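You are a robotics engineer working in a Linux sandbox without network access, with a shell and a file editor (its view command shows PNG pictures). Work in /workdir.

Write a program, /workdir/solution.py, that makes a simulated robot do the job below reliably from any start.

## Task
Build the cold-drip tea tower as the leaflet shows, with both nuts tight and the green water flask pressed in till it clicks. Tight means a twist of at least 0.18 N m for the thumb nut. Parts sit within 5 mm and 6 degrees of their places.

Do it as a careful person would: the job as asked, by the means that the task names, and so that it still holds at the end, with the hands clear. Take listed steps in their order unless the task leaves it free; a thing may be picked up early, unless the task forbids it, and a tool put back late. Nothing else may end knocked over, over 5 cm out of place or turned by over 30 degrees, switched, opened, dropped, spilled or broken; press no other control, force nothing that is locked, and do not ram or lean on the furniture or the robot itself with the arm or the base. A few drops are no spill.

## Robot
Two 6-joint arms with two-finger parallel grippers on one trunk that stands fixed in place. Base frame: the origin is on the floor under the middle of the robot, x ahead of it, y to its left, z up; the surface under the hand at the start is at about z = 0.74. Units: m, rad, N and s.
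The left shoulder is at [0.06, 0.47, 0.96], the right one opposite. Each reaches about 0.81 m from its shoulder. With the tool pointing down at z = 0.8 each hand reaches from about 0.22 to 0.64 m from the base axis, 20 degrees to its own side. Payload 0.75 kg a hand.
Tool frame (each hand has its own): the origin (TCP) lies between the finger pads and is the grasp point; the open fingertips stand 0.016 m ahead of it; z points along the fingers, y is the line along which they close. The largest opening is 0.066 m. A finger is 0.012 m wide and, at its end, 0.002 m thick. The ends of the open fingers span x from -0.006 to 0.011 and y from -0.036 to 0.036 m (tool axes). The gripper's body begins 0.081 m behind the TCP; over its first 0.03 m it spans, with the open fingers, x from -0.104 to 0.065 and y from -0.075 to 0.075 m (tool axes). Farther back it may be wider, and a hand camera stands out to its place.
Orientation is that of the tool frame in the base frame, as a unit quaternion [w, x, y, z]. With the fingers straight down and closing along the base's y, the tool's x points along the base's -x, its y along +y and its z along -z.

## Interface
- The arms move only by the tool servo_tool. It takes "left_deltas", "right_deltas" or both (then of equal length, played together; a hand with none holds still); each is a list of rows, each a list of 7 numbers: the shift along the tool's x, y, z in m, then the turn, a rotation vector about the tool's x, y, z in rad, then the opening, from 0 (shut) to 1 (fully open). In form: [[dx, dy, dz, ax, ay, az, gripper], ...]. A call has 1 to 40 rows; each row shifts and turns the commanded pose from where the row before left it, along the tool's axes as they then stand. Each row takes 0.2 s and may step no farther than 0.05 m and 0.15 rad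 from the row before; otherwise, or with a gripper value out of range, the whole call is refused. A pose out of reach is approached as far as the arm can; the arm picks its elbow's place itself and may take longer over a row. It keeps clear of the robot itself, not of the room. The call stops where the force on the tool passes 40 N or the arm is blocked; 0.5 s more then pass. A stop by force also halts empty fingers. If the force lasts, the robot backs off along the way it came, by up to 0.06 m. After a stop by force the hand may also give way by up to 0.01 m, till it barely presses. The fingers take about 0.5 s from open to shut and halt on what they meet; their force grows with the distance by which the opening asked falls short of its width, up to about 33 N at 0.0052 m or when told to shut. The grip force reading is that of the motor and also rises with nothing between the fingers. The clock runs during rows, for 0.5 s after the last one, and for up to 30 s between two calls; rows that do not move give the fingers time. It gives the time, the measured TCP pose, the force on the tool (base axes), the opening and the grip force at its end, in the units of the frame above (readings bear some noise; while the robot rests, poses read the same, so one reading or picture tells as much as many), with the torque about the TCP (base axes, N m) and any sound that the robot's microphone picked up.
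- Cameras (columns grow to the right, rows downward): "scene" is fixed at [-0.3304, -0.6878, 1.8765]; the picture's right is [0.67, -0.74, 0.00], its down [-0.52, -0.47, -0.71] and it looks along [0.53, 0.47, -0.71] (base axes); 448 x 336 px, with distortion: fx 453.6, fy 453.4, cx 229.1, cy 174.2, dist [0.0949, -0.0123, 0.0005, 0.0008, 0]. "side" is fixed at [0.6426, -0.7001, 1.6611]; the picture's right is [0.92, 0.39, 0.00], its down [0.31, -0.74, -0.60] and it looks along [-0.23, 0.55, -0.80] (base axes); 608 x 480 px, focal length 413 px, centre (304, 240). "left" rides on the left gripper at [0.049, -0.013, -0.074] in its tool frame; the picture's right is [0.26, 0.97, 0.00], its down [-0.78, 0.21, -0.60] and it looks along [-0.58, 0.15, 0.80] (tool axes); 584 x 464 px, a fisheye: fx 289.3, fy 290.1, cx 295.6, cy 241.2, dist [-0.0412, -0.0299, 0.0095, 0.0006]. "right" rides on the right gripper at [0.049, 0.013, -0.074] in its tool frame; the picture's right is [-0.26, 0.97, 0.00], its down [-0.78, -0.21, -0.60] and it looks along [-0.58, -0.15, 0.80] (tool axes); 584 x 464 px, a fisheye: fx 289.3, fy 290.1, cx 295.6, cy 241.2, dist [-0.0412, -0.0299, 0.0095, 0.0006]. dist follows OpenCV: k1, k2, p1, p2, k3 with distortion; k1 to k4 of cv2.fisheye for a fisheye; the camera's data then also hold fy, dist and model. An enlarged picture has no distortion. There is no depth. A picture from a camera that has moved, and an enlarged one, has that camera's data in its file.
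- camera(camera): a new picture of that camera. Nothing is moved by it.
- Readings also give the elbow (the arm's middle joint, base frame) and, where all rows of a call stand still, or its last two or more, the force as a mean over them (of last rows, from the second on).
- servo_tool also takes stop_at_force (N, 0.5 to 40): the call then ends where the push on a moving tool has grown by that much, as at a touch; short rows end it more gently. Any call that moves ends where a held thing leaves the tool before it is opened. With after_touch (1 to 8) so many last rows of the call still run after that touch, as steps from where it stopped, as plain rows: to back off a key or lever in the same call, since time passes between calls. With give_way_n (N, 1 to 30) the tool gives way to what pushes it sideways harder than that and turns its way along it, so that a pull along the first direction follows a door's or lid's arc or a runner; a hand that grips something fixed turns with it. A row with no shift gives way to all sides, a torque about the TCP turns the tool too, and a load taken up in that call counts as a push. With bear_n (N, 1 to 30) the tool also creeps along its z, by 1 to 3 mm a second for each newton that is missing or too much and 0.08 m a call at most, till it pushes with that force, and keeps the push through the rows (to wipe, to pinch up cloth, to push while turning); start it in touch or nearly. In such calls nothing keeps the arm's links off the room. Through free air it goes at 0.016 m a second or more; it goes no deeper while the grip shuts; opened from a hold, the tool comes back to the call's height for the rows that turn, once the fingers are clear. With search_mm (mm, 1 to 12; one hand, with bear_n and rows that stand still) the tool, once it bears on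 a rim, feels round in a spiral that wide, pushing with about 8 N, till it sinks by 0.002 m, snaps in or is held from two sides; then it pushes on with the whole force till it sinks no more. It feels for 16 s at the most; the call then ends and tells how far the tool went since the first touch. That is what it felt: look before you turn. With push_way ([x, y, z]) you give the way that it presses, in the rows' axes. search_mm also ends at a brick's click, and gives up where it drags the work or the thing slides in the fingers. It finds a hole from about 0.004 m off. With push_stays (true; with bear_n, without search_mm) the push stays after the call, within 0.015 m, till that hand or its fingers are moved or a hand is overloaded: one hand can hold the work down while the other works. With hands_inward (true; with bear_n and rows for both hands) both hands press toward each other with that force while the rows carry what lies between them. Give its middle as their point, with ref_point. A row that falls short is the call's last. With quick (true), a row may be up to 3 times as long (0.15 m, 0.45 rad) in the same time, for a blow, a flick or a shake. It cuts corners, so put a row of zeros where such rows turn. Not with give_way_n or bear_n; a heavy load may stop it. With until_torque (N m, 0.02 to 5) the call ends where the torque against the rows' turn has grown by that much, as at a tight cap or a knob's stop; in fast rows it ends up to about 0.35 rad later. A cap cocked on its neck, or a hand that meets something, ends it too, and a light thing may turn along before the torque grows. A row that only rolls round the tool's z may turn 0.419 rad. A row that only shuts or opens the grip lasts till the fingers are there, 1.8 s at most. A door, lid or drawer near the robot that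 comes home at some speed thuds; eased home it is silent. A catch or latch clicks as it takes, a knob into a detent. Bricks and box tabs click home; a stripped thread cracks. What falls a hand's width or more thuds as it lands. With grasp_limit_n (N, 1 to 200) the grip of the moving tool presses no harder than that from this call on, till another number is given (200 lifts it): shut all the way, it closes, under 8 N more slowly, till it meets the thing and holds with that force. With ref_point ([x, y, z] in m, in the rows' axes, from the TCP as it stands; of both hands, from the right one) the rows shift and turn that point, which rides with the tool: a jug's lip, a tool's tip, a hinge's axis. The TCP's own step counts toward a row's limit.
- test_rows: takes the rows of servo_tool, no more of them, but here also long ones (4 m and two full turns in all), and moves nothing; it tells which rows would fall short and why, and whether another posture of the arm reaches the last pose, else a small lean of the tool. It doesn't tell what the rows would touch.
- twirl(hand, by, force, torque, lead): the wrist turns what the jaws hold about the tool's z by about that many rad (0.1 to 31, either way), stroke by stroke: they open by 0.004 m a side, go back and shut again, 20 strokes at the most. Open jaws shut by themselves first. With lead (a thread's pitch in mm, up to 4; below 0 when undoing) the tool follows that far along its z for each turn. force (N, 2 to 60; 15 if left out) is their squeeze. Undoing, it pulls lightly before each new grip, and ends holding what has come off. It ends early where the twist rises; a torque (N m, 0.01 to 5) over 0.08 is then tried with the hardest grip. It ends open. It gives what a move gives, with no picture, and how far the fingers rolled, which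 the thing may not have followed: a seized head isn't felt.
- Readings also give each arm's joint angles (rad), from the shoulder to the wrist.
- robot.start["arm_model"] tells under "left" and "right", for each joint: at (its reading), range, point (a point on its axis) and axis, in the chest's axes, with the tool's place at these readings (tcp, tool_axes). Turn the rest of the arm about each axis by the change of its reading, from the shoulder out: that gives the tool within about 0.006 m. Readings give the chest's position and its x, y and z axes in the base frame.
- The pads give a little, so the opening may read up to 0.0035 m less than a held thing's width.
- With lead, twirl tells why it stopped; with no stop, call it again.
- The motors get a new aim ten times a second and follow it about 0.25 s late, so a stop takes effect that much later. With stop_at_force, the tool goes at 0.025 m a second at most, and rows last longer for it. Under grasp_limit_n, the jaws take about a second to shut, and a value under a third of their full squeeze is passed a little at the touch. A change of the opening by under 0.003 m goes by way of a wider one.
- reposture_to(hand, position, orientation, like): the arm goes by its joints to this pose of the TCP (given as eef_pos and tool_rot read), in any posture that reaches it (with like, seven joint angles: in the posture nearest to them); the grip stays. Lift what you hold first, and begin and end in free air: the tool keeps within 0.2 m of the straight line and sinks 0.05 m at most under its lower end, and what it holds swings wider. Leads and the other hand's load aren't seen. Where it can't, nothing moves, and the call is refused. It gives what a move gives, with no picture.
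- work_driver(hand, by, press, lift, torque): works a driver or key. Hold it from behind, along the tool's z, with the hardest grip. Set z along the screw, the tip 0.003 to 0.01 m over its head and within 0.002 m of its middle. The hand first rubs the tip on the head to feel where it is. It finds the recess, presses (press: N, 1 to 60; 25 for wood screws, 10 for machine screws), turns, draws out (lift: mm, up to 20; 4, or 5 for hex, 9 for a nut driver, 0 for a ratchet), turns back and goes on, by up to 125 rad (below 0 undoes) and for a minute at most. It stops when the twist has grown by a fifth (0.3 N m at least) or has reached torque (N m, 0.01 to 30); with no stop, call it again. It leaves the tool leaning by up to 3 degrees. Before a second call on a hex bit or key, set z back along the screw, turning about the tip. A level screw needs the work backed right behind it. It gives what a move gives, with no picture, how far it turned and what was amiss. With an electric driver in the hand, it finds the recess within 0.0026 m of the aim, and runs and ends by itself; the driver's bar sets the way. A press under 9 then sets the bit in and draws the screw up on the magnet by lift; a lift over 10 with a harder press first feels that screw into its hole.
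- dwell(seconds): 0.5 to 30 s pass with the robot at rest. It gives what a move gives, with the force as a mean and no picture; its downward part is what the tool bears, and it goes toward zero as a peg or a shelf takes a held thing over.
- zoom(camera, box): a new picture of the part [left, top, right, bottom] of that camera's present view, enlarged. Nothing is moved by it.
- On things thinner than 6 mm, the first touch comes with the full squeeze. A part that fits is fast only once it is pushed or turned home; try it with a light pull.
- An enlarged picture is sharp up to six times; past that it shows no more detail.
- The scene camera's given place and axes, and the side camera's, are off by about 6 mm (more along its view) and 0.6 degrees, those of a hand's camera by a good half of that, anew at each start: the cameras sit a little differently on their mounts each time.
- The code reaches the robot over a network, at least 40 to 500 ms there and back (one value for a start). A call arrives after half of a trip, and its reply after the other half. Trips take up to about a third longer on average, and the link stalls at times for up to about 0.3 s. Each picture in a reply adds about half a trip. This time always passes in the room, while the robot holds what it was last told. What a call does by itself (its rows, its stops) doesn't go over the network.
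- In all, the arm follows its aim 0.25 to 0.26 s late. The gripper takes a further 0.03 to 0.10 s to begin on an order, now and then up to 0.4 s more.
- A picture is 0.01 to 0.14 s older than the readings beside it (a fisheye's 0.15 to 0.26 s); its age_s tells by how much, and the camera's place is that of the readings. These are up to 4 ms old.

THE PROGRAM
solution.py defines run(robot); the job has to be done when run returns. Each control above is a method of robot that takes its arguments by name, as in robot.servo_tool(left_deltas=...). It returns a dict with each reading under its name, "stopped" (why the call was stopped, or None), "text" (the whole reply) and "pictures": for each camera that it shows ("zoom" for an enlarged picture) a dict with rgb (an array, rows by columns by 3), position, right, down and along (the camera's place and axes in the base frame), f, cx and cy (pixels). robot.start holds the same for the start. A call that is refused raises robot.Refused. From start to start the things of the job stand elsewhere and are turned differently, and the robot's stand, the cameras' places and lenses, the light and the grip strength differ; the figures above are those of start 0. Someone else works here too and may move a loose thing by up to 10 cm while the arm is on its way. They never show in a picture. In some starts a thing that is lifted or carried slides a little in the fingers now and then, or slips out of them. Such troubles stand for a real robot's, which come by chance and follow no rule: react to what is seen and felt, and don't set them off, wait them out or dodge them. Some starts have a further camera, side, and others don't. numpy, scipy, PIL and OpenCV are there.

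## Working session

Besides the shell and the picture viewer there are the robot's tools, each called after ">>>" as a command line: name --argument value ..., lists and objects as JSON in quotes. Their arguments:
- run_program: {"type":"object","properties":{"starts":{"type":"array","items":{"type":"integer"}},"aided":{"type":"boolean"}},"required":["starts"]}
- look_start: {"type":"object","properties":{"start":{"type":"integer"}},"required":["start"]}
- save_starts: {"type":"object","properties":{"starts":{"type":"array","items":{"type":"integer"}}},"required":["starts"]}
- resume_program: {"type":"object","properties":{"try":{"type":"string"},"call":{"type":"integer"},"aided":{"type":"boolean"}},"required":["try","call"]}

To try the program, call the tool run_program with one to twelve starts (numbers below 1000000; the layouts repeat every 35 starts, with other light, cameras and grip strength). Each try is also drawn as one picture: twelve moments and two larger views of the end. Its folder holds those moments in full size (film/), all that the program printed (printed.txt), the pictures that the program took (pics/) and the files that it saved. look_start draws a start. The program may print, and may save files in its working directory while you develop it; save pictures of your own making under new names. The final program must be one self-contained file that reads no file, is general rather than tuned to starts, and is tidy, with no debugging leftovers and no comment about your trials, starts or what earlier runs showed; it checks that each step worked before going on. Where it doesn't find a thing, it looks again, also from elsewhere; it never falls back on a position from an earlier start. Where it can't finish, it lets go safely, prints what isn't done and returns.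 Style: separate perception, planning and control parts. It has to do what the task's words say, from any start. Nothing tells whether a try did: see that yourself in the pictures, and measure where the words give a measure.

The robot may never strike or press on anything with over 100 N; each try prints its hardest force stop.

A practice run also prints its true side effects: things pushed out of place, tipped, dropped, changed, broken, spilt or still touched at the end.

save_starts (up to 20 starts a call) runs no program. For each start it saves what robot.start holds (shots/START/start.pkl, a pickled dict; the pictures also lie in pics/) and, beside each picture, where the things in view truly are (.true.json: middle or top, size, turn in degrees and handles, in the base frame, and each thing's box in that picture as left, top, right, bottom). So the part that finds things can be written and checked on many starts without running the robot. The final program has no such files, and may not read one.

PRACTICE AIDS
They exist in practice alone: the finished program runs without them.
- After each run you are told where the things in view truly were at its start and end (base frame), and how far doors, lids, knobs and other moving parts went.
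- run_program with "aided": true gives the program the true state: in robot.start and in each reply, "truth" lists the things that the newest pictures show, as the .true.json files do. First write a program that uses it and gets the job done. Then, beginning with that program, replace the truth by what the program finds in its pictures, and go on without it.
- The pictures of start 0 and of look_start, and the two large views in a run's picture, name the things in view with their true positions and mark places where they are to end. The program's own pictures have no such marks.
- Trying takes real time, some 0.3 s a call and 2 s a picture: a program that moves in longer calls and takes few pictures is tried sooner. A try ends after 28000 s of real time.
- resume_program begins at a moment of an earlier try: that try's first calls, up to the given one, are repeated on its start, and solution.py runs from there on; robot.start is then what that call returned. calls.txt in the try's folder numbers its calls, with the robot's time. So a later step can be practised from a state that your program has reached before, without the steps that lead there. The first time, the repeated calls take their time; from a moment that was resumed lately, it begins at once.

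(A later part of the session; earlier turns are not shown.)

```bash
cd /workdir; cat src/70_job.py
```

```text
# ======================================================================================
# Job: fitting one part
# ======================================================================================

class Fitting:
    """One arm holds a part over its seat and puts it in; the other one watches."""

    def __init__(self, hands, step, thing, stance):
        self.hands, self.step, self.thing, self.stance = hands, step, thing, stance
        self.arm, self.depth = hands.arms[stance.side], step.depth * MM
        self.watcher, self.shown = self.arm.partner, False

    def entry(self):
        """Points round the place where the part meets its seat."""
        seat, skin = self.hands.planner.seat(self.step), self.thing.solid.skin
        foot = thinned(skin[skin[:, 2] < 12 * MM], 12 * MM)
        return np.vstack([carry(raised(seat, self.step.depth * MM + up), foot) for up in (3 * MM, 20 * MM)])

    def take_places(self):
        hands = self.hands
        hands.hover(self.stance)
        sweep = [piece for q in hands.postures(self.stance)
                 for piece in arm_pieces(self.arm.chain, q, FULL_GAP)]
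        sight = heading(self.thing.middle - self.arm.chain.camera(self.arm.q)[:3, 3])
        _, posture = hands.planner.viewpoint(
            self.watcher.side, self.watcher.gap, self.entry(),
            hands.planner.obstacles(self.thing) + sweep, [sight - np.pi / 2, sight + np.pi / 2], 0.55)
        if posture is not None:
            hands.move(self.watcher, posture)

    def measure(self, views=None):
        """Measures the part anew; returns how far it is aside of its seat, above it and turned."""
        if views is None:
            self.arm.send([], rest=1)
            views = [self.arm.look()] + self.watcher.look_closely(self.entry())
        pivot = self.arm.tool @ pose(PAD) if self.arm.held else self.thing.frame
        self.shown = self.hands.scene.measure_at_tower(self.thing, views, pivot) > SHOWS
        if self.arm.held:
            self.arm.hold(self.thing)
        return self.offset()

    def offset(self):
        twist = difference(self.thing.frame, self.seat())
        return length(twist[:2]), twist[2], length(twist[3:])

    def seat(self):
        """Where the part belongs, turned as little as may be from how it is turned now."""
        seat, axes = self.hands.planner.seat(self.step), upright(self.thing.frame)[:3, :3]
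        if self.thing.kind.period:
            axes = about_z(wrap(heading(seat[:3, 0]) - heading(axes[:, 0]), self.thing.kind.period)) @ axes
        return pose(seat[:3, 3], axes)

    def goal(self, height):
        return raised(self.seat(), height) @ inverse(self.arm.grip)

    @property
    def foot(self):
        return self.arm.grip[:3, 3]

    def align(self):
        """Makes the part plumb and upright: just above its entry, unless it is in already."""
        for _ in range(4):
            aside, height, turned = self.measure()
            if not self.shown or turned > 0.6:
                raise Setback(f"the {self.thing.kind.name} isn't held as it should be")
            if aside < 1.5 * MM and turned < 0.02 and height < self.depth + 8 * MM:
                return
            if height < self.depth - 4 * MM:
                self.arm.lower(self.goal(height), self.foot, 1.5 * MM, 0.02)
                return
            if height < self.depth + 3 * MM:
                self.arm.rise(self.depth + 12 * MM - height)
            self.arm.lower(self.goal(self.depth + 5 * MM), self.foot, 0.8 * MM, 0.012)

    def sink(self):
        """Lowers the part till it bears on something."""
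        arm, entered = self.arm, self.depth - 2 * MM
        if self.offset()[1] > self.depth + 1.5 * MM:
            if arm.lower(self.goal(entered), self.foot, 0.4 * MM, stride=2.5 * MM, push=2.5) > 1.2 * MM:
                return
        if self.offset()[1] > 25 * MM and arm.lower(self.goal(entered - 8 * MM), self.foot, stride=3 * MM) < 2 * MM:
            if arm.lower(self.goal(8 * MM), self.foot, 2 * MM, 0.025) > 2 * MM:
                return
        arm.lower(self.goal(-8 * MM), self.foot, stride=3 * MM)

    def is_home(self):
        return self.offset()[1] < 2 * MM

    def insert(self):
        """Puts the part in; where it catches on a rim, eases it toward the middle."""
        self.align()
        for attempt in range(12):
            self.sink()
            aside, height, turned = self.measure()
            if self.is_home():
                return
            if aside > 2.5 * MM or turned > 0.06 or attempt % 4 == 3:
                self.arm.rise(10 * MM)
                self.align()
            else:
                miss = self.arm.miss(self.goal(height), self.foot)
                feel = about_z(2.4 * attempt)[:, 0] * 0.3 * MM
                self.arm.nudge(miss[:3] + unit(miss[:3] + feel) * 0.7 * MM, miss[3:] * (turned > 0.015), self.foot)
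        raise Setback(f"the {self.thing.kind.name} doesn't go in")

    def withdraw(self):
        self.hands.let_go(self.stance)
        if self.thing.kind is POST:
            self.arm.nudge(-self.arm.tool[:3, 2] * 50 * MM)
        else:
            self.arm.rise(Planner.rise_over(self.thing, self.stance.grasp, self.stance.part, 5 * MM))

    def sits(self, views=None):
        self.thing.frame = self.seat()
        aside, height, turned = self.measure(views)
        return self.shown and aside < 3.5 * MM and abs(height) < 2.5 * MM and turned < 0.08

    def check(self):
        """Sees that the part sits in its seat, if need be from elsewhere, and counts it as built."""
        if not self.sits():
            arms = self.hands.go_round(self.entry(), (0.9, -0.9), 0.6)
            if not self.sits([view for arm in arms for view in arm.look_closely(self.entry())]):
                if self.shown:
                    raise Setback(f"the {self.thing.kind.name} doesn't sit right")
                raise Lost(self.thing, "is not in its seat")
        self.hands.scene.straighten()
        self.hands.scene.built[self.thing] = self.thing.frame = self.seat()

    def run(self):
        try:
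            self.take_places()
            self.insert()
        except Lost:
            if self.offset()[0] > 20 * MM:
                raise
        self.withdraw()
        self.check()


class Dropping(Fitting):
    """The fingers don't fit into the sieve, so the tea ball is let go in its mouth."""

    def insert(self):
        self.align()
        self.arm.lower(self.goal(0), self.foot, 1.5 * MM, stride=3 * MM)

    def check(self):
        self.step = self.step._replace(height=4, depth=20)
        self.thing.frame = self.seat()
        sieve = self.hands.scene.all_of(SIEVE)[0]
        if not any(holds_tea(sieve, view) for arm in self.hands.go_round(self.entry(), (0, 2, -2), 1.5)
                   for view in arm.look_closely(carry(sieve.frame, sieve.solid.skin))):
            raise Lost(self.thing, "is not in the sieve")
        self.hands.scene.built[self.thing] = self.thing.frame


class Pressing(Fitting):
    """The flask is home only once it has clicked."""

    def insert(self):
        self.arm.heard = ""
        super().insert()

    def is_home(self):
        return "snap" in self.arm.heard or "click" in self.arm.heard

    def sink(self):
        super().sink()
        for push in (6, 9, 12, 15):
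            if not self.is_home() and self.offset()[1] < self.depth / 2:
                self.arm.lower(self.goal(-8 * MM), self.foot, 3 * MM, stride=3 * MM, push=push)

    def sits(self, views=None):
        return super().sits(views) and self.is_home()


class Screwing(Fitting):
    """Turns a nut down its stud stroke by stroke, the tilted hand swinging round the stud."""

    PITCH, TRAVEL = 1.25 * MM, 7.5 * MM
    STRIDE, CREEP = np.radians(15), np.radians(4)
    FELT, TIGHT, ENOUGH = 0.09, 0.22, 0.26  # N m

    def __init__(self, hands, step, nut):
        hands.scene.straighten()
        super().__init__(hands, step._replace(height=step.height - self.TRAVEL / MM), nut, hands.planner.turning(nut))
        self.left, self.twist, self.idle = self.TRAVEL, 0.0, []

    def run(self):
        self.take_places()
        self.left = np.clip(self.measure()[1], 0, self.TRAVEL)
        if not self.shown:
            raise Lost(self.thing, "is not on its stud")
        self.arm.set_gap(opening_for(self.stance.grasp.width))
        self.tighten()
        self.arm.rise(self.stance.rise)
        self.check()

    def tighten(self):
        """Turns till two strokes, each with a fresh grip, have found the nut tight."""
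        arm, stance, tight = self.arm, self.stance, 0
        self.hands.scene.straighten()
        seat = pose(self.seat()[:3, 3], stance.part[:3, :3])
        for _ in range(int(60 / stance.sweep)):
            stance = stance._replace(part=raised(seat, self.left))
            self.hands.scene.built[self.thing] = stance.part
            self.hands.close_on(self.thing, stance, 0.7 * MM)
            angle, peak = self.stroke(arm, stance)
            self.hands.let_go(stance)
            tight = tight + 1 if peak > self.TIGHT else tight * (peak > self.FELT)
            if tight == 2:
                return
            self.left = max(self.left - angle / (2 * np.pi) * self.PITCH, 0)
            back = np.array([spun(raised(stance.part, 7 * MM), -left) for left in np.linspace(angle, 0, 5)])
            arm.travel(arm.chain.joints(back @ stance.grasp.frame, stance.flipped), rest=1)
        raise Setback("the nut doesn't get tight")

    def stroke(self, arm, stance):
        """Turns the nut as far as the arm or the nut allows; returns the angle and the most twist."""
        angle = peak = resisted = 0.0
        while angle < stance.sweep - 0.01 and peak < self.ENOUGH and resisted < 0.6:
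            stride = min(self.CREEP if self.twist > self.FELT else self.STRIDE, stance.sweep - angle)
            angle, foot = angle + stride, arm.grip[:3, 3]
            miss = arm.miss(spun(stance.part, -angle) @ inverse(arm.grip), foot)
            arm.nudge(np.r_[miss[:2], np.clip(arm.borne - 1, -2, 2) * 0.3 * MM], miss[3:], foot, pace=0.028)
            self.twist = self.beyond_friction(angle, arm.moment[2])
            peak, resisted = max(peak, self.twist), resisted + stride * (peak > 1.5 * self.FELT)
        return angle, peak

    def beyond_friction(self, angle, moment):
        """A moment, less what the joints' friction gave at this angle while the nut ran freely."""
        if self.left > 3 * self.PITCH and len(self.idle) < 24 and moment < 0.5:
            self.idle.append((angle, moment))
        angles, moments = np.transpose(self.idle or [(0, 0)])
        twist = moment - np.average(moments, weights=np.exp(-np.abs(angles - angle) / 0.15))
        if abs(twist) < 0.06:
            self.idle.append((angle, moment))
        return twist


# ======================================================================================
# Job: the whole tower
# ======================================================================================

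SURVEY = (
    (0.36, 0.40, 1.00, 0.2, -0.2, 0.6), (0.52, 0.35, 1.01, -0.3, -0.2, 0.5),
    (0.51, 0.50, 1.05, -0.7, 0, 0.8), (0.52, 0.49, 1.05, -1.3, -0.2, -0.1),
    (0.52, 0.22, 0.96, -1.5, -0.1, 0.6), (0.48, 0.15, 0.97, -1.5, 0.9, 0.2),
    (0.54, 0.04, 0.97, -0.2, 0.6, 0.6), (0.46, 0.03, 1.00, -0.4, 0.7, -0.9),
    (0.39, 0.13, 0.96, -1.6, -0.2, -0.8), (0.46, 0.18, 0.99, 0.7, -0.6, 0.9),
    (0.31, 0.21, 1.03, -0.4, 1.0, 0.5), (0.49, 0.47, 1.01, -0.6, 0.9, -0.7))


class Job:
    """Works through the steps; after a setback it frees the hands, looks again and goes on."""

    PATIENCE = 8

    def __init__(self, robot):
        self.hands = Hands(robot)
        self.scene, self.planner = self.hands.scene, self.hands.planner
        self.surveys = self.done = 0
        self.move = self.lost = None

    # ---- looking

    def survey(self):
        """Pictures of the whole table from both hands, from other places each time."""
        views, random = [], np.random.default_rng(self.surveys)
        stops = SURVEY + random.normal(0, [0.015, 0.04, 0, 0.4, 0.15, 0.4], np.shape(SURVEY)) * (self.surveys > 0)
        self.surveys += 1
        for side, arm in self.hands.arms.items():
            self.hands.park(arm.partner)
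            clearance, mirror = Clearance(arm.chain, arm.gap, self.planner.obstacles()), SIDES[side]
            for x, y, z, azimuth, tilt, roll in stops:
                q = arm.chain.motor_joints(pose((x, mirror * y, z), aimed(mirror * azimuth, tilt, mirror * roll)))
                if strain(q) < np.inf and clearance.at(q) > 20 * MM:
                    self.hands.move(arm, q)
                    views.append(arm.look())
        return views

    def take_stock(self):
        while self.scene.missing() and self.surveys < 3:
            self.scene.take_stock(self.survey())
        if not self.scene.all_of(PLINTH):
            self.look_for(PLINTH)
        self.scene.built = {plinth: plinth.frame for plinth in self.scene.all_of(PLINTH)}

    def look_for(self, kind):
        for _ in range(3):
            self.scene.review(self.survey(), *TABLE_AREA)
            if self.scene.loose(kind):
                return
        raise Stuck(f"the {kind.name} is nowhere to be seen")

    def look_round(self, place):
        """Looks for missing parts near a place on the table."""
        spots = circle(0.1, TABLE_Z + 20 * MM, 0.03, place)[0]
        views = [arm.look() for arm in self.hands.go_round(spots, np.arange(5) * 2 * np.pi / 5, 1.05)]
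        self.scene.review(views, place - 0.25, place + 0.25)

    # ---- setbacks

    def persist(self, task, *arguments):
        for _ in range(self.PATIENCE):
            try:
                self.recover()
                return task(*arguments)
            except Setback as setback:
                print(f"Setback: {setback}")
                if isinstance(setback, Lost):
                    self.lost = setback.thing
                elif self.move:
                    self.planner.shun(self.move.take)
        raise Stuck("too many setbacks")

    def recover(self):
        self.scene.straighten()
        if self.move:
            self.hands.break_off(self.move)
            self.move = None
        if self.lost:
            lost, self.lost = self.lost, None
            self.scene.forget(lost)
            self.look_round(lost.middle[:2])

    # ---- building

    def make(self, move, step=None):
        self.move = move
        if move.how == "tow":
            self.hands.tow(move.thing, move.take, move.put)
        else:
            self.hands.take(move.thing, move.take)
            if move.how == "set down":
                self.hands.set_down(move.thing, move.put)
            else:
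                fitting = {TEA_BALL: Dropping, FLASK: Pressing}.get(step.kind, Fitting)
                fitting(self.hands, step, move.thing, move.put).run()
        self.move = None

    def clear_site(self):
        """Fetches the parts that could not be reached past the tower later."""
        for thing in dict.fromkeys(self.planner.hemmed_in()):
            if move := self.planner.aside(thing):
                self.make(move)

    def do(self, step):
        for _ in range(self.PATIENCE):
            if len(self.scene.built) > self.done + 1:
                break
            if not self.scene.loose(step.kind):
                self.look_for(step.kind)
            self.make(self.planner.next_move(step), step)
        else:
            raise Setback(f"the {step.kind.name} gets no nearer to its seat")
        if step.kind is NUT:
            screwing = Screwing(self.hands, step, list(self.scene.built)[-1])
            self.move = Move(0, "turn", screwing.thing, screwing.stance, screwing.stance)
            screwing.run()
            self.move = None

    def clear_hands(self):
        for arm in self.hands.arms.values():
            self.hands.move(arm, PARKED)

    def run(self):
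        try:
            self.persist(self.take_stock)
            self.persist(self.clear_site)
            for step in STEPS[self.done:]:
                self.persist(self.do, step)
                self.done += 1
        except Stuck as reason:
            print(f"Giving up: {reason}")
        self.lost = None
        with contextlib.suppress(Stuck):
            self.persist(self.clear_hands)
        left = [step.kind.name for step in STEPS[self.done:]]
        print("Not done: " + ", ".join(left) if left else "The tower is built.")


def run(robot):
    Job(robot).run()
```

```bash
cd /workdir; cat src/50_plan.py
```

```text
# ======================================================================================
# Planning: the leaflet's steps and the ways to hold each part
# ======================================================================================

class Setback(Exception):
    """Something did not go as planned; the step has to be tried again."""


class Stuck(Exception):
    """The job can't be finished."""


class Lost(Setback):
    """A part has slipped from the fingers or isn't where it was; it has to be looked for."""

    def __init__(self, thing, how):
        super().__init__(f"the {thing.kind.name} {how}")
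        self.thing = thing


class Step(NamedTuple):
    """A part goes onto a `support`: its foot comes `height` mm above the support's foot
    and `aside` mm along the plinth from the middle, after `depth` mm of sliding in
    and, before that, `lead_in` mm of passing over something loosely."""

    kind: Kind
    support: Kind
    height: float
    depth: float
    aside: float = 0
    lead_in: float = 0


STEPS = (
    Step(POST, PLINTH, 6, 24, POST_OFFSET),
    Step(POST, PLINTH, 6, 24, -POST_OFFSET),
    Step(CARAFE, PLINTH, 25, 5),
    Step(FUNNEL, CARAFE, 77, 8),
    Step(SQUARE_SHELF, POST, 134, 118, lead_in=25),
    Step(CHAMBER, SQUARE_SHELF, -2.5, 14.5),
    Step(SIEVE, CHAMBER, 27, 48),
    Step(TEA_BALL, SIEVE, 56, 3),
    Step(SPREADER, SIEVE, 51.5, 6.5),
    Step(ROUND_SHELF, POST, 252, 25),
    Step(NUT, POST, 271.5, 5.5, POST_OFFSET),
    Step(NUT, POST, 271.5, 5.5, -POST_OFFSET),
    Step(DRIPPER, ROUND_SHELF, -6, 18),
    Step(FLASK, DRIPPER, 27.5, 12.5),
    Step(LID, FLASK, 81, 7))


class Grasp(NamedTuple):
    """The tool's pose in a part's frame, the width held, and how much it is disliked."""

    frame: np.ndarray
    width: float
    cost: float


def grasps(width, spots, tilts, azimuths=(0,), pad=9):
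    """Grasps with the point `pad` mm ahead of the TCP at each (x, z, cost) of a part."""
    return [Grasp(pose(np.array([x, 0, z]) * MM, aimed(np.radians(azimuth), np.radians(tilt)))
                  @ pose(np.array([-3, 0, -pad]) * MM), width * MM, cost)
            for x, z, cost in spots for tilt in tilts for azimuth in azimuths]


ANY_TILT = range(-90, 91, 10)
STEEP_TILT = range(-50, 51, 10)
FAR_TILT = (-53, -50, 44, 47, 50, 53)  # for a grasp by the very fingertips, at the end of the arm's reach
GRASPS = {
    POST: grasps(22, [(0, 112, 0), (0, 85, 0.3), (0, 60, 0.8)], range(-130, 131, 10)),
    CARAFE: grasps(50, [(0, 77, 0)], ANY_TILT),
    FUNNEL: grasps(54, [(0, 14, 0)], ANY_TILT) + grasps(54, [(0, 15, 3)], FAR_TILT, pad=15),
    SQUARE_SHELF: grasps(56, [(-x, 10, 0) for x in (60, 68, 76)], (30, 40, 45, 50, 55), pad=11)
    + grasps(56, [(-x, 10, 1.5 + x / 60) for x in (0, 40)], STEEP_TILT, pad=11),
    CHAMBER: grasps(54, [(0, 58, 0), (0, 69, 3)], ANY_TILT),
    SIEVE: grasps(54, [(0, 56, 0)], ANY_TILT, pad=11),
    TEA_BALL: grasps(27, [(0, 14, 0)], STEEP_TILT, pad=11) + grasps(27, [(0, 15, 3)], FAR_TILT, pad=14),
    SPREADER: grasps(52, [(0, 14, 0)], ANY_TILT, pad=11) + grasps(52, [(0, 13, 3)], FAR_TILT, pad=15),
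    ROUND_SHELF: grasps(56, [(-x, 10, x / 60) for x in (0, 20, 40, 60, 76)], STEEP_TILT, pad=11),
    NUT: grasps(27.5, [(0, 11, 0)], ANY_TILT, pad=11) + grasps(27.5, [(0, 11, 3), (0, 14, 4)], FAR_TILT, pad=16),
    DRIPPER: grasps(44, [(0, 31, 0)], ANY_TILT, [a + b for a in (90, 270) for b in range(-45, 46, 15)])
    + grasps(44, [(0, 36, 3)], (50,), [a + b for a in (90, 270) for b in range(-60, 61, 15)], pad=15),
    FLASK: grasps(60, [(0, 68, 0), (0, 80, 3)], ANY_TILT),
    LID: grasps(16, [(0, 23, 0)], (*STEEP_TILT, 55, 60, 65), pad=11) + grasps(16, [(0, 22, 3)], FAR_TILT, pad=15)}
HOOKS = grasps(0, [(0, 0, 0)], (-45, -35, 35, 45), range(0, 360, 15), pad=16)

STROKES = ((np.pi * 5 / 6, 0.0), (np.pi * 2 / 3, 0.2), (np.pi / 2, 0.6), (np.pi / 3, 1.6))  # sweep, cost
EASY, DEAD_END = 2.0, 20.0  # costs
HANDOVER = np.array([0.4, 0.0])  # both arms reach here


def opening_for(width):
    return min(width + 20 * MM, FULL_GAP)


def lookalikes(kind, frame, place):
    """The poses in which a part looks the same as in `frame`; a round one first faces a place."""
    first = 0 if kind.period or frame[2, 2] ** 2 < 0.9 else heading(within(frame, place))
    return np.array([spun(frame, first + angle) for angle in np.arange(0, 2 * np.pi - 0.01, kind.period or np.pi / 12)])


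# ======================================================================================
# Planning: room for the arms
# ======================================================================================

def strain(q):
    """How awkward postures are for fine work; infinite where they are unfit for it."""
    room = np.concatenate([np.minimum(q - JOINT_LOW, JOINT_HIGH - q) - JOINT_MARGIN,
                           (q[..., 2:3] - 0.45) / 2, (np.abs(q[..., 4:5]) - 0.22) / 2], -1)
    cost = np.exp(-room / 0.12).sum(-1) + 0.06 * (q[..., [3, 5]] ** 2).sum(-1) + 0.3 * (q[..., 4] < 0)
    return np.where((room > 0).all(-1), cost, np.inf)


@functools.cache
def skin_of(solid, step):
    return solid.skin(step)


class Clearance:
    """Tells how much room one arm, and what it holds, has to spare among obstacles."""

    PLENTY = 30 * MM

    def __init__(self, chain, gap, obstacles, load=None, floor=TABLE_Z):
        self.chain, self.obstacles, self.floor = chain, list(obstacles), floor
        self.middles = np.array([obstacle.middle for obstacle in self.obstacles])
        self.reaches = np.array([obstacle.solid.reach for obstacle in self.obstacles])
        skins = [carry(piece.frame, skin_of(piece.solid, (7 if k < 4 else 12) * MM))
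                 for k, piece in enumerate(hand_pieces(chain.side, gap))]
        self.hand = np.vstack(skins)
        self.margins = np.interp(self.hand[:, 2], [-0.16, -0.08, 0], np.array([10, 4, 0.5]) * MM)
        if load is not None:
            self.hand = np.vstack([self.hand, carry(load.frame, load.solid.skin)])
            self.margins = np.r_[self.margins, np.zeros(len(load.solid.skin))]
        self.limb = skin_of(ARM_PIECE, 24 * MM)
        self.margins = np.r_[self.margins, np.full(len(self.limb), 12 * MM)]

    def at(self, q):
        points = np.vstack([carry(self.chain.tool(q), self.hand),
                            carry(self.chain.limbs(q)[0], self.limb)])
        room = min(self.PLENTY, (points[:, 2] - self.floor - self.margins).min())
        near = cdist(self.middles, points) < self.reaches[:, None] + self.PLENTY
        for k in np.flatnonzero(near.any(1)):
            room = min(room, (self.obstacles[k].distance(points[near[k]]) - self.margins[near[k]]).min())
        return room

    def path(self, start, goal):
        """Postures that lead from `start` to `goal` with room to spare."""
        ends = np.array([start, goal])
        allowed = np.array([self.at(start), self.at(goal)]) - 2 * MM

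        def travel(a, b):
            return length((b - a) * [0.6, 0.6, 0.45, 0.15, 0.2, 0.1])

        def free(a, b, room):
            count = int(travel(a, b) / 0.02) + 2
            shares = np.linspace(0, 1, count)[np.argsort((np.arange(count) * 0.618 + 0.5) % 1)]
            return all(self.at(q) >= min(room, *(allowed + 0.15 * travel(ends, q)))
                       for q in a + shares[:, None] * (b - a))

        for room, count in ((20 * MM, 60), (12 * MM, 250)):
            stops = self._detours(start, goal, count)
            stops = np.vstack([ends] + [q for q in stops if self.at(q) >= room])
            cost, checked = travel(stops[:, None], stops) + 3 * self._skimming(stops) + 0.03, set()
            for _ in range(6 * count):
                total, previous = dijkstra(cost, indices=1, return_predecessors=True)
                if np.isinf(total[0]):
                    break
                route = [0]
                while route[-1] != 1:
                    route.append(previous[route[-1]])
                for a, b in itertools.pairwise(route):
                    if (a, b) not in checked and not free(stops[a], stops[b], room):
                        cost[a, b] = cost[b, a] = 0
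                        break
                    checked.add((a, b))
                else:
                    return stops[route[1:]]
        raise Setback(f"the {self.chain.side} arm has no free path")

    def _skimming(self, stops):
        """For each pair of postures, how far the hand goes low among the loose parts, which may have been moved."""
        tools = [self.chain.tool(q) for q in stops]
        low = np.interp([carry(tool, self.hand)[:, 2].min() - TABLE_Z for tool in tools], [0.09, 0.12], [1, 0])
        places = np.array([carry(tool, np.outer([0, -HAND_LENGTH], UP))[:, :2].ravel() for tool in tools])
        return cdist(places, places) * (low[:, None] + low) / 2

    def _detours(self, start, goal, count):
        """Postures above and behind both ends, and scattered between them."""
        random, stops = np.random.default_rng(count), []
        for q in (start, goal):
            tool = self.chain.tool(q)
            stops += [self.chain.joints(raised(tool, up) @ pose((0, 0, -back)), q[4] < 0)
                      for up in (0, 0.04, 0.1, 0.2) for back in (0, 0.05, 0.12) if up or back]
        between = start + np.clip(random.uniform(-0.2, 1.2, (count, 1)), 0, 1) * (goal - start)
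        stops = np.vstack([stops, between + random.normal([0, -0.3, 0.1, 0, 0, 0], 0.3, (count, 6))])
        return stops[((stops > JOINT_LOW + 0.08) & (stops < JOINT_HIGH - 0.08)).all(1)
                     & (stops[:, 2] > 0.5) & (np.abs(stops[:, 4]) > 0.25) & (stops[:, 1] > -0.9)]


# ======================================================================================
# Planning: taking, setting down and watching
# ======================================================================================

class Stance(NamedTuple):
    """How an arm holds a part where it stands.

    It comes and goes by `rise` straight above, and can turn the part clockwise by `sweep`.
    """

    cost: float
    side: str
    grasp: Grasp
    part: np.ndarray
    flipped: bool
    rise: float
    sweep: float

    @property
    def tool(self):
        return self.part @ self.grasp.frame


class Move(NamedTuple):
    """A part is fitted, set down elsewhere or towed, from one stance to the other."""

    cost: float
    how: str
    thing: Thing
    take: Stance
    put: Stance


def cheapest(choices):
    return min(filter(None, choices), key=lambda choice: choice.cost, default=None)


def towed(frame, hook, way, count):
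    """The poses of a flat part as its point `hook` is drawn along the table, `way` at a time."""
    frames = [frame]
    for _ in range(count):
        lever = frame[:3, :3] @ hook
        axes = about_z(np.cross(lever, way)[2] / (0.08 ** 2 + lever @ lever)) @ frame[:3, :3]
        frames.append(frame := pose(carry(frame, hook) + way - axes @ hook, axes))
    return frames


def passes(part, rise, sweep, spacing):
    """Poses that a part passes as it is raised, and as it is turned."""
    return np.array([raised(part, height) for height in np.linspace(0, rise, 2 + int(rise / spacing))]
                    + [spun(part, -angle) for angle in np.arange(sweep, 0, -10 * spacing)])


class Planner:
    def __init__(self, scene, chains):
        self.scene, self.chains = scene, chains
        self.failures = collections.Counter()

    def obstacles(self, *left_out):
        return self.scene.furniture + [thing for thing in self.scene.things if thing not in left_out]

    def shun(self, stance):
        """Makes a way of holding a part that has failed less welcome."""
        self.failures[stance.side, id(stance.grasp)] += 1

    def supposing(self, gone=(), steps=()):
        """A planner for the scene without some things, and with some more steps done."""
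        other = copy.copy(self)
        other.scene = scene = copy.copy(self.scene)
        scene.things, scene.built = [thing for thing in scene.things if thing not in gone], dict(scene.built)
        for step in steps:
            scene.things.append(Thing(step.kind, other.seat(step)))
            scene.built[scene.things[-1]] = scene.things[-1].frame
        return other

    def seat(self, step):
        """The pose in which a step's part belongs, on the parts as they now stand."""
        plinth = self.scene.all_of(PLINTH)[0].frame
        yaw = wrap(heading(plinth[:3, 0]) + np.pi / 2, np.pi) - np.pi / 2
        place = carry(pose(plinth[:3, 3], about_z(yaw)), np.array([step.aside, 0, step.height]) * MM)
        spots = np.array([carry(thing.frame, UP * step.height * MM) for thing in self.scene.built
                          if thing.kind is step.support])
        if step.support is POST and not step.aside:
            place, yaw = spots.mean(0), yaw + wrap(heading(spots[1] - spots[0]) - yaw, np.pi)
        elif step.support is not PLINTH:
            place = spots[length((spots - place)[:, :2]).argmin()]
        return pose(place, about_z(yaw))

    def stances(self, side, thing, grasp, frame, rise, sweeps):
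        """The stances within an arm's reach for a part at `frame`, the easiest first."""
        parts = lookalikes(thing.kind, frame, self.chains[side].shoulder)
        tools = parts @ grasp.frame
        parts, found = parts[(np.abs(tools[:, 2, 1]) < 0.14) & (tools[:, 2, 2] < 0.4)], []
        for (sweep, extra), flipped in itertools.product(sweeps, (False, True)):
            postures = self.chains[side].joints(passes(parts, rise, sweep, 0.04) @ grasp.frame, flipped)
            found += [Stance(cost + extra + self.failures[side, id(grasp)], side, grasp, part, flipped, rise, sweep)
                      for cost, part in zip(strain(postures).max(0), parts) if cost < np.inf]
        return sorted(found, key=lambda stance: stance.cost)

    def roomy(self, thing, stances):
        """The best of these stances, now with the cost of its crampedness; None if none fits."""
        best = None
        if stances:
            chain = self.chains[stances[0].side]
            clearance = Clearance(chain, opening_for(stances[0].grasp.width), self.obstacles(thing))
        for stance in stances:
            if best and stance.cost > best.cost - 0.3:
                break
            room = np.inf
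            for part in passes(stance.part, stance.rise, stance.sweep, 0.03):
                if room > 0:
                    room = min(room, clearance.at(chain.joints(part @ stance.grasp.frame, stance.flipped)))
            cost = stance.cost + np.exp(-room / (4 * MM))
            if room > 0 and (not best or cost < best.cost):
                best = stance._replace(cost=cost)
        return best

    @staticmethod
    def rise_over(thing, grasp, frame, depth):
        """How far the hand must rise to have its fingertips above a part, or the part out."""
        top = carry(frame, thing.solid.skin)[:, 2].max()
        sunk = max(top - carry(frame @ grasp.frame, PAD)[2], 0)
        if not depth:
            return sunk + 40 * MM
        return max(depth, sunk * (thing.kind is not POST)) + 25 * MM

    def options(self, thing, frame, depth=0.0, sweeps=((0.0, 0.0),)):
        """For each arm and grasp, the stances in reach for a part that is `depth` deep in at `frame`."""
        return {(side, k): self.stances(side, thing, grasp, frame, self.rise_over(thing, grasp, frame, depth), sweeps)
                for side in self.chains for k, grasp in enumerate(GRASPS[thing.kind])}

    def effort(self, thing):
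        """The cost of taking a part where it is, or EASY if it is less than that."""
        least = np.inf
        for stances in self.options(thing, thing.frame).values():
            if least > EASY and (stance := self.roomy(thing, stances)):
                least = min(least, stance.cost)
        return max(least, EASY)

    def turning(self, nut):
        """The best stance in which to turn a nut that stands on its stud."""
        options = self.options(nut, nut.frame, 5 * MM, STROKES).values()
        stances = [stance for stances in options if (stance := self.roomy(nut, stances))]
        if not stances:
            raise Setback("no arm can turn the nut")
        return min(stances, key=lambda stance: stance.cost + stance.tool[2, 2])

    def carry_between(self, thing, sources, targets, known):
        """The cheapest pair of stances with one grasp, and its cost."""
        def checked(stances):
            if id(stances) not in known:
                known[id(stances)] = stances, self.roomy(thing, stances)
            return known[id(stances)][1]

        def least(key):
            return sources[key][0].cost + targets[key][0].cost + sources[key][0].grasp.cost

        best, tries = (np.inf, None, None), 0
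        for key in sorted((key for key in sources if sources[key] and targets[key]), key=least):
            if least(key) > best[0] or tries > 8:
                break
            if (put := checked(targets[key])) and (take := checked(sources[key])):
                tries += 1
                if take.cost + put.cost + take.grasp.cost < best[0]:
                    best = take.cost + put.cost + take.grasp.cost, take, put
        return best

    def next_move(self, step):
        """A move that brings one of the step's parts on its way, or takes another out of its way."""
        move, things = self.bring(step), self.scene.loose(step.kind)
        if move and move.cost < DEAD_END:
            return move
        others = [other for other in self.scene.loose(*GRASPS) if other is not things[0]]
        others.sort(key=lambda other: length(other.middle[:2] - HANDOVER) if move else gap_between(things[0], other))
        for count, other in enumerate(others[:5], 1):
            freed = self.supposing(gone=others[:count]).bring(step)
            if freed and freed.cost < (DEAD_END if move else np.inf) and (clearing := self.aside(other)):
                return clearing
        if not move:
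            raise Setback(f"no arm can bring the {step.kind.name}")
        return move

    def bring(self, step):
        things = self.scene.loose(step.kind)
        return cheapest(self.transfer(thing, step) for thing in things) or self.tow(things[0])

    def hemmed_in(self):
        """The loose parts that the growing tower will make hard to reach."""
        loose, steps = self.scene.loose(*GRASPS), STEPS[len(self.scene.built) - 1:]
        now = self.supposing(loose)
        for index, step in enumerate(steps):
            later = self.supposing(loose, steps[:index])
            for thing in self.scene.loose(step.kind):
                if later.effort(thing) > now.effort(thing) + 0.3:
                    yield thing

    def transfer(self, thing, step):
        """The move that fits a part; None if there is none.

        Where no arm can both take and fit it with ease, it is first set down elsewhere.
        """
        seat, depth, known = self.seat(step), (step.depth + step.lead_in) * MM, {}
        at_seat = length((thing.frame - seat)[:2, 3]) < 15 * MM
        sources = self.options(thing, thing.frame, depth * at_seat)
        targets = self.options(thing, seat, depth)
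        cost, take, put = self.carry_between(thing, sources, targets, known)
        best, found = Move(cost - 3.0, "fit", thing, take, put), 0
        for spot in self.free_spots(thing) if cost > 5.0 and self.effort(thing) < np.inf else ():
            between = self.options(thing, spot)
            onward = min(self.carry_between(thing, between, targets, known)[0], DEAD_END + 100 * abs(spot[1, 3]))
            if onward < best.cost:
                cost, take, put = self.carry_between(thing, sources, between, known)
                found += onward + cost < DEAD_END
                best = cheapest([best, Move(onward + cost / 2, "set down", thing, take, put)])
            if found >= 12:
                break
        return best if best.take else None

    def aside(self, thing):
        """A move that sets a part down in a roomy place, in easy reach; None if there is none."""
        sources, known, obstacles = self.options(thing, thing.frame), {}, self.obstacles(thing)

        def crowding(frame):
            gaps = [gap_between(Thing(thing.kind, frame), other) - 0.08 * (other in self.scene.built)
                    for other in obstacles + [thing]]
            return np.exp(-np.array(gaps) / 0.04).sum() + 0.5 * (abs(frame[1, 3]) < 0.2)

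        pairs = ((crowding(spot), *self.carry_between(thing, sources, self.options(thing, spot), known))
                 for spot in sorted(self.free_spots(thing, 0.5), key=crowding))
        moves = (Move(3 * crowded + cost, "set down", thing, take, put) for crowded, cost, take, put in pairs if take)
        return cheapest(itertools.islice(moves, 12))

    def tow(self, thing):
        """A move that draws a shelf into reach by one of its holes; None if there is none."""
        wrists = np.array([carry(grasp.frame, -UP * HAND_LENGTH) for grasp in GRASPS[thing.kind]])
        shoulders = [chain.shoulder for chain in self.chains.values()]

        def stretch_to(frame):
            return cdist(carry(frame, np.vstack([wrists, wrists * [-1, 1, 1]])), shoulders).min()

        def room_at(frame):
            return min(gap_between(Thing(thing.kind, frame), other) for other in self.obstacles(thing))

        ends, least = [], min(12 * MM, room_at(thing.frame))
        homeward = heading(min(shoulders - thing.middle, key=length))
        for hole, azimuth in itertools.product(thing.solid.holes, homeward + np.radians(range(-50, 51, 10))):
            hook = np.r_[hole.centre, 8 * MM if hole.half[0] > 10 * MM else 11 * MM]
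            for count, frame in enumerate(towed(thing.frame, hook, about_z(azimuth)[:, 0] * 10 * MM, 24)):
                if room_at(frame) < least:
                    break
                if count % 2 and stretch_to(frame) < stretch_to(thing.frame) - 20 * MM:
                    ends.append((40 * max(stretch_to(frame), 0.52) + count / 20 + 3 * MM / hole.half[0],
                                 carry(thing.frame, hook), carry(frame, hook), frame))
        for _, start, end, frame in sorted(ends, key=lambda end: end[0]):
            if take := self.hooking(thing, start, end):
                grasp = take.grasp._replace(frame=inverse(frame) @ pose(end) @ take.grasp.frame)
                return Move(0, "tow", thing, take, take._replace(part=frame, grasp=grasp))
        return None

    def hooking(self, thing, start, end):
        """A stance in which the shut fingers can go from one point to another; None if there is none."""
        track = np.array([pose(point + UP * up) for point in np.linspace(start, end, 6) for up in (0, 40 * MM)])
        for side, chain in self.chains.items():
            choices = [(strain(postures).max() + self.failures[side, id(hook)], hook, flipped, postures)
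                       for hook in HOOKS for flipped in (False, True)
                       for postures in [chain.joints(track @ hook.frame, flipped)]]
            clearance = Clearance(chain, 0, self.obstacles(thing))
            for cost, hook, flipped, postures in sorted(choices, key=lambda choice: choice[0]):
                if cost < np.inf and all(clearance.at(q) > 2.5 * MM for q in postures):
                    return Stance(cost, side, hook, track[0], flipped, 40 * MM, 0.0)
        return None

    def free_spots(self, thing, width=0.3):
        """Poses on the table, clear of everything, where a part may be set down for a while."""
        kind, random = thing.kind, np.random.default_rng(0)
        guesses = random.uniform([0.27, -width, -np.pi], [0.56, width, np.pi], (2500 if kind.period else 400, 3))
        obstacles, count = self.obstacles(thing), 0
        for x, y, yaw in guesses[np.argsort(length(np.abs(guesses[:, :2]) - [0.35, width - 0.3]))]:
            spot = Thing(kind, pose((x, y, TABLE_Z), about_z(yaw)) @ kind.rest)
            if (count < 150 and self.scene.on_mat(spot)
                    and all(gap_between(spot, other) > 20 * MM for other in obstacles)):
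                count += 1
                yield spot.frame

    def viewpoint(self, side, gap, spots, obstacles, azimuths, slope):
        """The cost and the posture of a good view of the spots; no posture if there is none.

        The camera should look along one of the azimuths, and down at about that slope.
        """
        chain, middle, random = self.chains[side], spots.mean(0), np.random.default_rng(1)
        nearest = 0.15 + 0.8 * length(spots - middle).max()
        low, high = [-np.pi, slope - 0.4, nearest, -np.pi, -0.3], [np.pi, slope + 0.5, nearest + 0.2, np.pi, 0.4]
        guesses = random.uniform(low, high, (4000, 5))
        angles = np.c_[guesses[:, 0], np.pi / 2 + guesses[:, 1], guesses[:, 3]]
        looks = Rotation.from_euler("ZYZ", angles)
        cameras = np.tile(pose(), (len(guesses), 1, 1))
        cameras[:, :3, 3] = middle - looks.apply(UP) * guesses[:, 2:3]
        cameras[:, :3, :3] = (looks * Rotation.from_euler("X", -guesses[:, 4:])).as_matrix()
        postures = chain.joints(cameras @ inverse(chain.eye()))
        cost = strain(postures) + 8 * (guesses[:, 2] - nearest) + 2 * (guesses[:, 1] - slope) ** 2
        cost += 2.5 * (1 - np.cos(guesses[:, :1] - azimuths).max(1))
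        clearance, best = Clearance(chain, gap, obstacles), (np.inf, None)
        for k in np.argsort(cost)[:250]:
            if cost[k] >= best[0]:
                break
            if clearance.at(postures[k]) >= 25 * MM:
                hidden = unit(within(cameras[k], spots))[:, 2] < 0.75
                for screen in obstacles + arm_pieces(chain, postures[k], gap)[:2]:
                    hidden |= screen.hides(spots, cameras[k, :3, 3], 0)
                if cost[k] + 4 * hidden.mean() < best[0]:
                    best = cost[k] + 4 * hidden.mean(), postures[k]
        return best
```

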